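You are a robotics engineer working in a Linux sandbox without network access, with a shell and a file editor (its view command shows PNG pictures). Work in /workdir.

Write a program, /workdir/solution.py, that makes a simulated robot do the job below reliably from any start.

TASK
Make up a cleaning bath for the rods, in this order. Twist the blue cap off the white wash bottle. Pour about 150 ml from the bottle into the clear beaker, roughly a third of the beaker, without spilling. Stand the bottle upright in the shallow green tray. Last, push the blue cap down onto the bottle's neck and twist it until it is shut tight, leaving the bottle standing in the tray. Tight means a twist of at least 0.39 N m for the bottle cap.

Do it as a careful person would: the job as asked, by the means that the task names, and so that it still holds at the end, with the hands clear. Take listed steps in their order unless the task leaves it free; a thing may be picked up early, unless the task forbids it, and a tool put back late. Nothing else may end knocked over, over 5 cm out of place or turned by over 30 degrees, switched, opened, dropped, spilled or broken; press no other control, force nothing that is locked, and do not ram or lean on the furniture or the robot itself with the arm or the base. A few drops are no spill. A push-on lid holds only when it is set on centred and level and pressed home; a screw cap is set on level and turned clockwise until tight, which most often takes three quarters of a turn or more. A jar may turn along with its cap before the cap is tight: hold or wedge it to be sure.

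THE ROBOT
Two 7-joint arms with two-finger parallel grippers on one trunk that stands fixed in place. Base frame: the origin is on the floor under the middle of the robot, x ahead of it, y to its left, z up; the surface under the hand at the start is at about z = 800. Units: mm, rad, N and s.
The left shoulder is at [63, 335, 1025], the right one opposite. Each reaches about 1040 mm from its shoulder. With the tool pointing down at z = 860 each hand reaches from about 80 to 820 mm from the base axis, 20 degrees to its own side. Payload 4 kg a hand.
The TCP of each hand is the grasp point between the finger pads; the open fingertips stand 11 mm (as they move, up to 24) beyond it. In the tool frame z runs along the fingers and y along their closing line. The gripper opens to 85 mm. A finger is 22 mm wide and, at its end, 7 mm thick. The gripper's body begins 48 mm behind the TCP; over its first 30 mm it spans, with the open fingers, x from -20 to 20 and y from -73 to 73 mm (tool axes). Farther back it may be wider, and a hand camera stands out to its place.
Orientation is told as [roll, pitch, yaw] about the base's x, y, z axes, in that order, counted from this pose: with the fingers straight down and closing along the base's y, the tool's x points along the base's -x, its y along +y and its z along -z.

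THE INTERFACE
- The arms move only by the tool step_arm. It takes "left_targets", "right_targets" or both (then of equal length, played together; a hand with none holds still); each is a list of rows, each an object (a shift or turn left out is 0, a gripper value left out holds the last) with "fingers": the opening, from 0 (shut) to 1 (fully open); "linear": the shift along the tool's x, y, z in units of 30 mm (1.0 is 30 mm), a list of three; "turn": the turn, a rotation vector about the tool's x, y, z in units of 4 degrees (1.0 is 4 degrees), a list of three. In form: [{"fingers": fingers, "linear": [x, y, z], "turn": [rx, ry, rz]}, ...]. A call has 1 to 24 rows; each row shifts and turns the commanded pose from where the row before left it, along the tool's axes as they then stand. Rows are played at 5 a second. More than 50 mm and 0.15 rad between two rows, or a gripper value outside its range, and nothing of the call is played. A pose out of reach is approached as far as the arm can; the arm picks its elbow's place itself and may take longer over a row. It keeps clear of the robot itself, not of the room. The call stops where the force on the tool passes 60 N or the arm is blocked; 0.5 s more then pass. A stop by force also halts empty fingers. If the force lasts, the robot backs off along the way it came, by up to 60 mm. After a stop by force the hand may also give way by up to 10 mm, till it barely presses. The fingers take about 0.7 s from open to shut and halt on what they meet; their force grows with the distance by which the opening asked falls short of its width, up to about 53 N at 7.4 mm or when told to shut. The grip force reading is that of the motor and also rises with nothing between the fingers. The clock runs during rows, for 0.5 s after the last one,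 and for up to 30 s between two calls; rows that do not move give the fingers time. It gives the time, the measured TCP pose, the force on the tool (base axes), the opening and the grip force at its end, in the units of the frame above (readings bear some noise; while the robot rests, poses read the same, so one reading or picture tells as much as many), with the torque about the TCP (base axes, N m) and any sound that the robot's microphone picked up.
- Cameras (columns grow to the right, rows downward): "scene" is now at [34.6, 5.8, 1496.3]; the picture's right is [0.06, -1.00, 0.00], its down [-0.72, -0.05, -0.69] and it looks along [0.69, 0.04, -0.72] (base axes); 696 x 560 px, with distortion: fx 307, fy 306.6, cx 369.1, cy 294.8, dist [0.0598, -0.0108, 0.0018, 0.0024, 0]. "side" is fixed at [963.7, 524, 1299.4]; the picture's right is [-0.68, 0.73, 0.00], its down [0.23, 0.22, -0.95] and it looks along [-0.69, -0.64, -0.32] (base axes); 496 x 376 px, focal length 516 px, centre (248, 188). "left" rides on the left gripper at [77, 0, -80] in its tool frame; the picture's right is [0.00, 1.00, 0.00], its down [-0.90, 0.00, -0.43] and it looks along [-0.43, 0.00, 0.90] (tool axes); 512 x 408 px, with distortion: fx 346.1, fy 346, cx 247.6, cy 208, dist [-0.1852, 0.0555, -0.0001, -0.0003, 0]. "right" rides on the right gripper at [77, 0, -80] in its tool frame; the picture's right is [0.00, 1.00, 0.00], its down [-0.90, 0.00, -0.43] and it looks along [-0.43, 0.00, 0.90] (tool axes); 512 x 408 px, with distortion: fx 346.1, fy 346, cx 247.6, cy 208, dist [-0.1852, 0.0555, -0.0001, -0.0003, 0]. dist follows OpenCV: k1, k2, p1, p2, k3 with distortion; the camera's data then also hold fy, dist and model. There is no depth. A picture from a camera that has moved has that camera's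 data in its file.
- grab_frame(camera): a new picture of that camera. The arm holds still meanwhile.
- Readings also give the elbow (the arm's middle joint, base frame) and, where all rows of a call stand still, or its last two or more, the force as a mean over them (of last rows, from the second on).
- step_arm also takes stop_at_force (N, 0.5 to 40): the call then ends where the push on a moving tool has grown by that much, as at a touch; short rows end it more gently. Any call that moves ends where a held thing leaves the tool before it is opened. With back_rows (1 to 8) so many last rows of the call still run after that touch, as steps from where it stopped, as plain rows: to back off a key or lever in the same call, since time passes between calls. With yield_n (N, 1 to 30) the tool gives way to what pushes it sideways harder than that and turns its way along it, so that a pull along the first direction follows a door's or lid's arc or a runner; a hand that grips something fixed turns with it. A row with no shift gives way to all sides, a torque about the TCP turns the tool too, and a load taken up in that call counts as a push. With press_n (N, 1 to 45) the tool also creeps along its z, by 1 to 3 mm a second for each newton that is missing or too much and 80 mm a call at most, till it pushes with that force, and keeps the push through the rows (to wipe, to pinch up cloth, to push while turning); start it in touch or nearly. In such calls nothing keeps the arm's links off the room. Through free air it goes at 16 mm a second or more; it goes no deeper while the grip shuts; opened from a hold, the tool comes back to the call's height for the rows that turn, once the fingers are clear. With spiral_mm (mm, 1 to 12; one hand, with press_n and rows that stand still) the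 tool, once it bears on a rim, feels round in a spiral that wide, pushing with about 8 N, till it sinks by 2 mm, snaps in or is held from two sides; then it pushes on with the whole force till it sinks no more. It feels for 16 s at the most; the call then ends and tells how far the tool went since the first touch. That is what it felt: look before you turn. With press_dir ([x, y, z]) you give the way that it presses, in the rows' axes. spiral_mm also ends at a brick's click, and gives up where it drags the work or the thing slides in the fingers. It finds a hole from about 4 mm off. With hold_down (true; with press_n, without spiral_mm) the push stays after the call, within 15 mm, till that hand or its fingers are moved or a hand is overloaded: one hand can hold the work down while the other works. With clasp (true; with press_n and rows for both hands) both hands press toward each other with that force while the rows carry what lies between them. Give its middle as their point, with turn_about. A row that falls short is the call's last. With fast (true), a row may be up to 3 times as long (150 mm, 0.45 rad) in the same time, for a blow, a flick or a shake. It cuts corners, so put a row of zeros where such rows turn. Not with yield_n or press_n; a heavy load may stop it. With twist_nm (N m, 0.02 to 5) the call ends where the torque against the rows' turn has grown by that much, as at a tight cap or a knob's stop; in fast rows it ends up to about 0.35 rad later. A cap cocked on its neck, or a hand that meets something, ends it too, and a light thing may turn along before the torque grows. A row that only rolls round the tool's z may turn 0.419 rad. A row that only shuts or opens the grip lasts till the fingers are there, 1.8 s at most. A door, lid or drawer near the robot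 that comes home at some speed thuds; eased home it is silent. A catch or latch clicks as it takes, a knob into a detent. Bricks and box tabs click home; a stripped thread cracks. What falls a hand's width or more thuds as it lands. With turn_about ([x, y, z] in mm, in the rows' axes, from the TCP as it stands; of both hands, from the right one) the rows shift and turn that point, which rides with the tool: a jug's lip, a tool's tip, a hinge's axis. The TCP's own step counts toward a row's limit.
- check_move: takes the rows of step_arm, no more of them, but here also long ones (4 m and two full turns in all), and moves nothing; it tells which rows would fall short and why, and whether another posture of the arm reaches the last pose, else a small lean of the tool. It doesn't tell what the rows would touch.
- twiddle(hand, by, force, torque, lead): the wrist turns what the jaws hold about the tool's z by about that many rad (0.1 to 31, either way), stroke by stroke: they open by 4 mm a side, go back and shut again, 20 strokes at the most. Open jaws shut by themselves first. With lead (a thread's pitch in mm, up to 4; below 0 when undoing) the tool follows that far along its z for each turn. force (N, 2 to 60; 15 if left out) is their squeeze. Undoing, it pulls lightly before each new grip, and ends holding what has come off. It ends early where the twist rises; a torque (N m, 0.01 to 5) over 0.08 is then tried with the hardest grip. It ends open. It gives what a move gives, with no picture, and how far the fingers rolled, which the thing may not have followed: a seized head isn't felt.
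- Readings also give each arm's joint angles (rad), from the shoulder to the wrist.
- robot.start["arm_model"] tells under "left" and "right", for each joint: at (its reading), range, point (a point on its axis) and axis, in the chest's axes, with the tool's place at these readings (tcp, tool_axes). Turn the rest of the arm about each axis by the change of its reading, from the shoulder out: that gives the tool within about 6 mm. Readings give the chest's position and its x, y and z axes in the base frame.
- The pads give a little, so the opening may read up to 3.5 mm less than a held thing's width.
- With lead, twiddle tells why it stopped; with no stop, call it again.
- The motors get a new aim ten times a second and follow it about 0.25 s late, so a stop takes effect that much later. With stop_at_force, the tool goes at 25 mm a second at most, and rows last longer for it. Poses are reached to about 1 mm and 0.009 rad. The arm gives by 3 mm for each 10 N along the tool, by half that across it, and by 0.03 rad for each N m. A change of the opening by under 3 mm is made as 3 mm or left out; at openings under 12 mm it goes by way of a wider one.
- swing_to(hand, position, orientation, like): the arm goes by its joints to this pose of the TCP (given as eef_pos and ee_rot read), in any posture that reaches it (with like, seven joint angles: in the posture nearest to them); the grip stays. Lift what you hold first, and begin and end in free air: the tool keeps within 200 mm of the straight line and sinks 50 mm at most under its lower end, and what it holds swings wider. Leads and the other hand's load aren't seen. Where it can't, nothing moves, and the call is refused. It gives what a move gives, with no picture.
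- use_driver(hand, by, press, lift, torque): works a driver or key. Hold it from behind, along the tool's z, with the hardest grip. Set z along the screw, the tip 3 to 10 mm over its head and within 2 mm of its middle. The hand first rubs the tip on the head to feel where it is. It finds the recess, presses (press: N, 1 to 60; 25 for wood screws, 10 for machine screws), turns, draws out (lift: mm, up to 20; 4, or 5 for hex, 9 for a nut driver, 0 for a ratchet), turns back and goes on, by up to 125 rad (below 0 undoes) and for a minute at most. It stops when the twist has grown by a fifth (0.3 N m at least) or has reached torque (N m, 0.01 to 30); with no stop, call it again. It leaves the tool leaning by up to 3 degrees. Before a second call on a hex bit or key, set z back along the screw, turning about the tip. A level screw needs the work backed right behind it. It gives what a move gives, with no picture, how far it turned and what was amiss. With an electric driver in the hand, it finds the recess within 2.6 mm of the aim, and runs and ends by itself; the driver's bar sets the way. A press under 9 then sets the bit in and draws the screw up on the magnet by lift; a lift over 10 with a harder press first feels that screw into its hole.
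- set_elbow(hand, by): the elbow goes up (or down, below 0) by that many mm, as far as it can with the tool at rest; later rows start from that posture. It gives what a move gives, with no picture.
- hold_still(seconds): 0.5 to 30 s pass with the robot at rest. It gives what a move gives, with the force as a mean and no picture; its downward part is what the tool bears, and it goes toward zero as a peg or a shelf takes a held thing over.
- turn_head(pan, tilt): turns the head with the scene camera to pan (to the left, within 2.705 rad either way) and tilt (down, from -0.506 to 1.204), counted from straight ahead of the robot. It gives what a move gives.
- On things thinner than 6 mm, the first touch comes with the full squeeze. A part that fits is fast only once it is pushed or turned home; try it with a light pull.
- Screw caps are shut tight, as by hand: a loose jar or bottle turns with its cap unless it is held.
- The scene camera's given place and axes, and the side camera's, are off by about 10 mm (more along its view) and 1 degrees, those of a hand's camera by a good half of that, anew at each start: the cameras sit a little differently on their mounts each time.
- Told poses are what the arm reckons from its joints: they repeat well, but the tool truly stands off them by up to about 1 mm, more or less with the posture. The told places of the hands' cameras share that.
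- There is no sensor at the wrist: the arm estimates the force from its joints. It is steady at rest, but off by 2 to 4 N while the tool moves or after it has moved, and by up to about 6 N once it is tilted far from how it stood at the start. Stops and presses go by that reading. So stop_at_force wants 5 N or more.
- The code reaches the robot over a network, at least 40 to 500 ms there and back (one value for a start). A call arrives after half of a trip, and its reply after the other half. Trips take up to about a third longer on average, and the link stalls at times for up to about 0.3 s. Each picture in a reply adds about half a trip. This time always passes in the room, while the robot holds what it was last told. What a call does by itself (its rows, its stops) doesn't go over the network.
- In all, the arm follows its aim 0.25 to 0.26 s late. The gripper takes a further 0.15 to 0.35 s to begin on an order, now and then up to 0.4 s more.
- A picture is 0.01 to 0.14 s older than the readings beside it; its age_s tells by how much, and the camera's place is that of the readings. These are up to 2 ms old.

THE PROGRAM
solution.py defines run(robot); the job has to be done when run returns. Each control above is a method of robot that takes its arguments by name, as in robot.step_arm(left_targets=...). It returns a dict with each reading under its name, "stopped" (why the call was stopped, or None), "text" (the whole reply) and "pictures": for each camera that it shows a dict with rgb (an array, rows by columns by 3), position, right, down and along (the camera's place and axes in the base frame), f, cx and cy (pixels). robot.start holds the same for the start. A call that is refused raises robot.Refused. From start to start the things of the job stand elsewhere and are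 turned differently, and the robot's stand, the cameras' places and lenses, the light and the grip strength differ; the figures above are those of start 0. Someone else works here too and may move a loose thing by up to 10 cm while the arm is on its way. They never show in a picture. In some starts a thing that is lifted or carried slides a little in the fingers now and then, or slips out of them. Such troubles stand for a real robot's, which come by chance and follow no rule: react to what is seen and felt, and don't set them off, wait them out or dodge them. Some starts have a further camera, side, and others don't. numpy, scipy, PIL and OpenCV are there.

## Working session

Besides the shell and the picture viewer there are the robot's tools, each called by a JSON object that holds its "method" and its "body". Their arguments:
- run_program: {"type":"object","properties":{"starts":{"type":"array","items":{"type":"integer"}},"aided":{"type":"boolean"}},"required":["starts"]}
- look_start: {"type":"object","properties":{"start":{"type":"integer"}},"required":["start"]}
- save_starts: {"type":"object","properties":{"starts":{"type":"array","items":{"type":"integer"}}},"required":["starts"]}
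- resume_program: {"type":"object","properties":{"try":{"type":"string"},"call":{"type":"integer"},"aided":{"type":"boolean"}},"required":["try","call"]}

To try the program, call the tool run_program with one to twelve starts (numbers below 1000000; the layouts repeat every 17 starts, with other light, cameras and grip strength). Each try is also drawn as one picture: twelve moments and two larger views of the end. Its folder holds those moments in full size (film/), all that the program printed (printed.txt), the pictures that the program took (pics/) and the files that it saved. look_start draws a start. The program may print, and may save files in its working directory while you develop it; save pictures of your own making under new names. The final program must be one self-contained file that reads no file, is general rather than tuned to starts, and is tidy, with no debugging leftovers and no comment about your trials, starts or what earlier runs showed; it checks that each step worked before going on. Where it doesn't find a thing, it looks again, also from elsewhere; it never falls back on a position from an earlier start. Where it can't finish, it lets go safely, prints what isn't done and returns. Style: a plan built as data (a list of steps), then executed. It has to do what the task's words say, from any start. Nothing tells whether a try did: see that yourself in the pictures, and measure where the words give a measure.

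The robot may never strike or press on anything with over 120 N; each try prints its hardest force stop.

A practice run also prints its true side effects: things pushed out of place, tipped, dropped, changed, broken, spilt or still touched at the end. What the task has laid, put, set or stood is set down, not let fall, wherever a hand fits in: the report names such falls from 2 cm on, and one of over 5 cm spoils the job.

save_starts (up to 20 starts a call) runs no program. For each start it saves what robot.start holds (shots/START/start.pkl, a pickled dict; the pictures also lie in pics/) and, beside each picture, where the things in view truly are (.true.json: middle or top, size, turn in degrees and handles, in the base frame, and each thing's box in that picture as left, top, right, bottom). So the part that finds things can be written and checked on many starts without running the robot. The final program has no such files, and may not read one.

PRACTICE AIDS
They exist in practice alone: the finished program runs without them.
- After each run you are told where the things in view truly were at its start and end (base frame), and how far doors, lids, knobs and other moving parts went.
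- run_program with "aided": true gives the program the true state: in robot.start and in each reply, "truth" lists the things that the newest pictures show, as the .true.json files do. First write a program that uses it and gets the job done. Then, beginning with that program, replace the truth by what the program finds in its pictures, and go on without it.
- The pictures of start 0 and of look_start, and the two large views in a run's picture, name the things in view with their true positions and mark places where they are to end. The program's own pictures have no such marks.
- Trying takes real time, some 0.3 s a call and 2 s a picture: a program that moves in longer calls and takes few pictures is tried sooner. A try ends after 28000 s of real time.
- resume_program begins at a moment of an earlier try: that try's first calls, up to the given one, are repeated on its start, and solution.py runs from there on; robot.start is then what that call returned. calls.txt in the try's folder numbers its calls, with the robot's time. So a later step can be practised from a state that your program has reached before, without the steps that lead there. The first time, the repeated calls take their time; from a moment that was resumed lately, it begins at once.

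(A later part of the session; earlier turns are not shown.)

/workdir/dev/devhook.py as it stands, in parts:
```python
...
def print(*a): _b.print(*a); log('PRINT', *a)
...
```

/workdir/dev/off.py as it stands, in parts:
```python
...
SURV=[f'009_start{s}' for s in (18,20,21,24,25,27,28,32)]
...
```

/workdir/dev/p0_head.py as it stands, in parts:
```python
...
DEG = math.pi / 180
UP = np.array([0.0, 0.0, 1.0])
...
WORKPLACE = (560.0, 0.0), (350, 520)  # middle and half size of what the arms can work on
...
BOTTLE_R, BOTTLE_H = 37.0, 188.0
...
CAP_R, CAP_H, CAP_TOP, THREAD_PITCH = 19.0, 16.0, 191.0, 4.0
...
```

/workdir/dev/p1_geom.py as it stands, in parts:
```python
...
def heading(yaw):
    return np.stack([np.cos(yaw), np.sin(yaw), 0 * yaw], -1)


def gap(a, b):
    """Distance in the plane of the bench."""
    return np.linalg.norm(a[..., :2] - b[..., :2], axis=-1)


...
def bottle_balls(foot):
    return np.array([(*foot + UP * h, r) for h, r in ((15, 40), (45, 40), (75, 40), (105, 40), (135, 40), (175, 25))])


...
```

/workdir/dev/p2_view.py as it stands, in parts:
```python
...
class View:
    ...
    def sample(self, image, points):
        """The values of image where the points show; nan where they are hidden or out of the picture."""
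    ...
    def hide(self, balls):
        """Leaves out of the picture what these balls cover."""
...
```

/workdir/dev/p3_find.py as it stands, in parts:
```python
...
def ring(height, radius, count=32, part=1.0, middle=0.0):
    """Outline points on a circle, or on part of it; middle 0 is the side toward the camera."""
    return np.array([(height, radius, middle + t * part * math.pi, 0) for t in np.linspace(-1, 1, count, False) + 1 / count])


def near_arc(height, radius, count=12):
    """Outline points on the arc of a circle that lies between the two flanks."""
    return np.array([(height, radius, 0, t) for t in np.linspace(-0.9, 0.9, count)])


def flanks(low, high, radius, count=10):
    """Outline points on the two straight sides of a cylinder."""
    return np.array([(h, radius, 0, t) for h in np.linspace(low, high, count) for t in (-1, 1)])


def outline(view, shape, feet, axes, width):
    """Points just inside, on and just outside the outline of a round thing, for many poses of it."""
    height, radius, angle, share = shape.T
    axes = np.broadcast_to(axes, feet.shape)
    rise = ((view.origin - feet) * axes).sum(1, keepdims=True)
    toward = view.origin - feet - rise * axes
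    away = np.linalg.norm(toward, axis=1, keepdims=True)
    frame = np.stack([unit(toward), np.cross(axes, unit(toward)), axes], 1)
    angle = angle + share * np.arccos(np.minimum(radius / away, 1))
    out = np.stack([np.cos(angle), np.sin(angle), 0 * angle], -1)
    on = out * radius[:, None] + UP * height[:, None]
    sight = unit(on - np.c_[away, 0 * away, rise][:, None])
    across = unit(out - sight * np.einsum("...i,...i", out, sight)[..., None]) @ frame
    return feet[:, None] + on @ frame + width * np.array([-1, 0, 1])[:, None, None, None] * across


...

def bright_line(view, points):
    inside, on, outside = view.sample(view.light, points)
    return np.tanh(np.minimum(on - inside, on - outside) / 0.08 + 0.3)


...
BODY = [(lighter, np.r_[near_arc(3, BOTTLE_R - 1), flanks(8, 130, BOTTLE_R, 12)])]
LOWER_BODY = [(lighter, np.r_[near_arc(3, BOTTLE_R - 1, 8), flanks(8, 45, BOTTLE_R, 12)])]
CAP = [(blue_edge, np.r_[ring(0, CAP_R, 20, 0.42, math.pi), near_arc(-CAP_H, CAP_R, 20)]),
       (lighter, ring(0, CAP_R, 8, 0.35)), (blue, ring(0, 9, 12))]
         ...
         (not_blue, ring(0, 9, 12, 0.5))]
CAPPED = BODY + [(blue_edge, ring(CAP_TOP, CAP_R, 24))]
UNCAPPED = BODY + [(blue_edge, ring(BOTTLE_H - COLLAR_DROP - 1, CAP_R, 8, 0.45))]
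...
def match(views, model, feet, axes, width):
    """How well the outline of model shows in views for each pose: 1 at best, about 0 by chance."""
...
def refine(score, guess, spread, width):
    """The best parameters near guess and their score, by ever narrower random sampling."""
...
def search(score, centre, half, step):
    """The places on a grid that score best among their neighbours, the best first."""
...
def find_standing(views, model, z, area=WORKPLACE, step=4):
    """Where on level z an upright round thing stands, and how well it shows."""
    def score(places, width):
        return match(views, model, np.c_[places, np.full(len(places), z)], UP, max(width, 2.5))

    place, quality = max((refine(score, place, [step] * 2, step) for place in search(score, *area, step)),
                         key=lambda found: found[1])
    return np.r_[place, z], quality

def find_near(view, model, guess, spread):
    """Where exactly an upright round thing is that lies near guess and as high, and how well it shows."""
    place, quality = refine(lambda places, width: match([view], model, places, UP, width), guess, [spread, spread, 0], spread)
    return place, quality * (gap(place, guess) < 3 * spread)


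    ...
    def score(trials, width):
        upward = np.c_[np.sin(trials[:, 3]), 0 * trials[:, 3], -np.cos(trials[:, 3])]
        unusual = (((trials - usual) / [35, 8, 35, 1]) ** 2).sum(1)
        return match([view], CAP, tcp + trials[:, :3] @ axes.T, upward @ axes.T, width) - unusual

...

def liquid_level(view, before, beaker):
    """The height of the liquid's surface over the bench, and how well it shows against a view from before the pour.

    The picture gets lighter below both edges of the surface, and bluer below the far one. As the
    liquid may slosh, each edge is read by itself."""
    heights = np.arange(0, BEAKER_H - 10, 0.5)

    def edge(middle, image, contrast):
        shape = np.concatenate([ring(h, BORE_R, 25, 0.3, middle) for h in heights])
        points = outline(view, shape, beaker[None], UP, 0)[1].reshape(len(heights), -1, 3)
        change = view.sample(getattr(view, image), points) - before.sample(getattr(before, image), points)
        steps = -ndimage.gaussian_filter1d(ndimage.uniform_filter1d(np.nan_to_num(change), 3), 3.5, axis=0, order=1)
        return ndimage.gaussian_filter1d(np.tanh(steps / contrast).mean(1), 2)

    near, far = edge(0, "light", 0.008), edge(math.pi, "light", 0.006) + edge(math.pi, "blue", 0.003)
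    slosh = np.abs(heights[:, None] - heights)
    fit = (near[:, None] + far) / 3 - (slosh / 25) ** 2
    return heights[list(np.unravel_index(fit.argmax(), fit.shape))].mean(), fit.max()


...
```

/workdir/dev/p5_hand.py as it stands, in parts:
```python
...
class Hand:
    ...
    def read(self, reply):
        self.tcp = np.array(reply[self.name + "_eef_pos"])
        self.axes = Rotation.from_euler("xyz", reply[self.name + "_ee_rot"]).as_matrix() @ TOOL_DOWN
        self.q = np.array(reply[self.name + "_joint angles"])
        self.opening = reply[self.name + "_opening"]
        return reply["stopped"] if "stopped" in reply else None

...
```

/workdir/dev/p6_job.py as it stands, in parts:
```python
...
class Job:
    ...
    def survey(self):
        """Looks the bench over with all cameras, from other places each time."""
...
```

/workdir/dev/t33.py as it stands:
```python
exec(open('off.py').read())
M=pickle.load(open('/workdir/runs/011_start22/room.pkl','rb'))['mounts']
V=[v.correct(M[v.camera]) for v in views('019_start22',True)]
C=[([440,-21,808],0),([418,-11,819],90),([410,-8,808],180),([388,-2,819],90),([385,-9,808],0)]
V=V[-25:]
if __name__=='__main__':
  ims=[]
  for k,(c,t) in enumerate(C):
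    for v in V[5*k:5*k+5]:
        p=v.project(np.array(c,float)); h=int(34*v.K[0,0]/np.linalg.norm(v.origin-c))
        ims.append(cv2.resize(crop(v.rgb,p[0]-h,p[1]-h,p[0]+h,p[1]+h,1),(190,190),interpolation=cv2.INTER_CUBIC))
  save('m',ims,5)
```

View /workdir/pics/m.png

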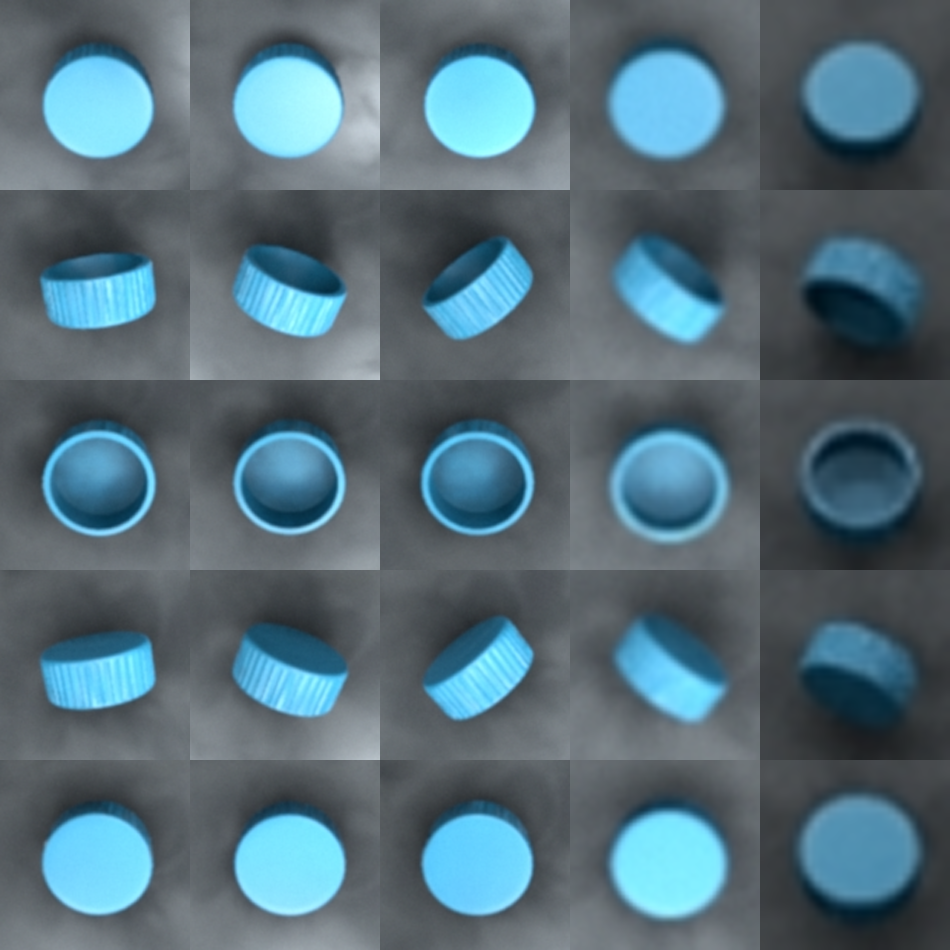

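```bash
cd /workdir/dev; cp p3_find.py p3_find.bak2; python3 - <<'E'
def sub(f,a,b,n=1):
    s=open(f).read(); assert s.count(a)>=1,(f,a); open(f,'w').write(s.replace(a,b) if n==0 else s.replace(a,b,n))
f='p3_find.py'
sub(f,'''    axes = np.broadcast_to(axes, feet.shape)
    rise = ((view.origin - feet) * axes).sum(1, keepdims=True)
''','''    rise = ((view.origin - feet) * axes).sum(1, keepdims=True)
    axes, rise = axes * np.sign(rise), np.abs(rise)
''')
sub(f,'''def bright_line(''','''def any_edge(view, points):
    inside, _, outside = view.sample(view.light, points)
    return np.tanh(np.abs(inside - outside) / 0.2)


def bright_line(''')
sub(f,'''LOWER_BODY = [(lighter, np.r_[near_arc(3, BOTTLE_R - 1, 8), flanks(8, 45, BOTTLE_R, 12)])]
''','''CLOSE_BODY = [(any_edge, flanks(8, 130, BOTTLE_R, 30))]
''')
sub(f,'''CAPPED = BODY''','''LOOSE_CAP = [(blue_edge, np.r_[ring(CAP_H / 2, CAP_R, 16, 0.42, math.pi), near_arc(-CAP_H / 2, CAP_R, 16), flanks(-6, 6, CAP_R, 3)]),
             (not_blue, ring(0, 2 * CAP_R, 12))]
BLUE_SPOT = [(blue, ring(0, 7, 12)), (not_blue, ring(0, 2 * CAP_R, 12))]
HOLLOW = [(darker, ring(CAP_H, CAP_R - 3.5, 12, 0.3, math.pi))]
CAPPED = BODY''')
sub(f,'''    place, quality = refine(lambda places, width: match([view], model, places, UP, width), guess, [spread, spread, 0], spread)
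    return place, quality * (gap(place, guess) < 3 * spread)
''','''    def score(places, width):
        return match([view], model, places, UP, width) - (gap(places, guess) / 40) ** 2

    place, quality = refine(score, guess, [spread, spread, 0], spread)
    return place, quality * (gap(place, guess) < 3 * spread)
''')
sub(f,'''def liquid_level(''','''def find_loose_cap(views, z, area):
    """Where on level z the loose cap lies, the yaw of its axis if it is on its side, and how well it shows."""
    def middles(trials, height):
        return np.c_[trials[:, :2], np.full(len(trials), z + height)]

    def spot(trials, _):
        return match(views, BLUE_SPOT, middles(trials, 12), UP, 0)

    def flat(trials, width):
        return match(views, LOOSE_CAP, middles(trials, CAP_H / 2), UP, width)

    def on_side(trials, width):
        return match(views, LOOSE_CAP, middles(trials, CAP_R), heading(trials[:, 2]), width)

    fits = []
    for place in search(spot, *area, 6)[:3]:
        fits += [refine(flat, place, [5, 5], 6)] + [refine(on_side, [*place, yaw], [5, 5, 0.5], 6) for yaw in (0, 1, 2)]
    (x, y, *yaw), quality = max(fits, key=lambda found: found[1])
    return np.array([x, y, z]), yaw[0] if yaw else None, quality


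def liquid_level(''')
E
cat > t34.py <<'E'
exec(open('t33.py').read().rsplit("if __name__",1)[0])
for k,(c,t) in enumerate(C):
    c=np.array(c,float); out=f'{t}'
    for vs,area in [([v],(c+[4,-3,0],(12,12))) for v in V[5*k:5*k+3]]+[(V[5*k+3:5*k+5],WORKPLACE),(V[5*k+4:5*k+5],WORKPLACE)]:
        t0=time.time(); p,yaw,q=find_loose_cap(vs,800,area)
        out+=f' | {(p-c)[:2].round(1)} {yaw and round(yaw/DEG%180)} q{q:.2f}'+(f' h{match(vs,HOLLOW,p[None],UP,2)[0]:.2f}' if yaw is None else '')
    print(out,round(time.time()-t0,1))
for run in SURV:
    W,T=survey(run); foot=T['bottle']-94*UP
    print(run,*[f'{p[:2].round()} {q:.2f}' for p,y,q in (find_loose_cap([v.hide(bottle_balls(foot)) for v in (W[k],W[8])],800,WORKPLACE) for k in (0,1,4,5))])
E
python3 t34.py
```

```text
0 | [-0.8  1.8] None q0.91 h-0.21 | [-1.4  1.1] None q0.89 h-0.37 | [-0.2  1.7] None q0.90 h-0.12 | [0.4 0.4] None q0.95 h-0.73 | [0.4 0.4] None q0.95 h-0.82 1.1
90 | [0.8 0.4] 157 q0.70 | [0.7 0.9] 155 q0.80 | [ 0.5 -0.4] 156 q0.76 | [ 6.5 -0.1] None q0.79 h-0.50 | [ 5.7 -0.3] None q0.90 h-0.77 1.3
180 | [0.8 0.5] None q0.93 h1.00 | [0.7 1.4] None q0.92 h1.00 | [ 0.5 -0.3] None q0.94 h1.00 | [-1.8  0.2] None q0.91 h0.95 | [-1.5  0.3] None q0.94 h0.97 1.4
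90 | [0.8 0.5] 157 q0.68 | [0.6 1.2] 156 q0.79 | [ 0.8 -0.2] 155 q0.73 | [7.  0.3] None q0.78 h-0.41 | [ 6.  -0.1] None q0.89 h-0.79 1.3
0 | [0.8 0.6] None q0.92 h-0.08 | [0.8 1.3] None q0.91 h-0.11 | [0.7 0. ] None q0.93 h-0.11 | [0.5 0.5] None q0.96 h-0.71 | [ 0.3 -0.1] None q0.97 h-0.87 1.1
009_start18 [671. 403.] 0.47 [650. -54.] 0.46 [ 844. -487.] 0.49 [645. -41.] 0.44
009_start20 [676. 393.] 0.49 [752. -80.] 0.42 [ 849. -502.] 0.48 [753. -60.] 0.45
009_start21 [623. 405.] 0.46 [617. -90.] 0.45 [619. 394.] 0.40 [616. -94.] 0.43
009_start24 [674. 344.] 0.51 [400. 497.] 0.58 [400. 497.] 0.58 [319. 497.] 0.43
009_start25 [449.  21.] 0.45 [451. -15.] 0.45 [492. -44.] 0.41 [620. 444.] 0.59
009_start27 [766. 281.] 0.50 [ 546. -100.] 0.46 [558. -56.] 0.44 [ 545. -100.] 0.40
009_start28 [575.  19.] 0.42 [570. -12.] 0.45 [566.   8.] 0.45 [569. -12.] 0.44
009_start32 [677. 345.] 0.46 [399. 498.] 0.59 [530.  33.] 0.47 [530.  -1.] 0.44
```

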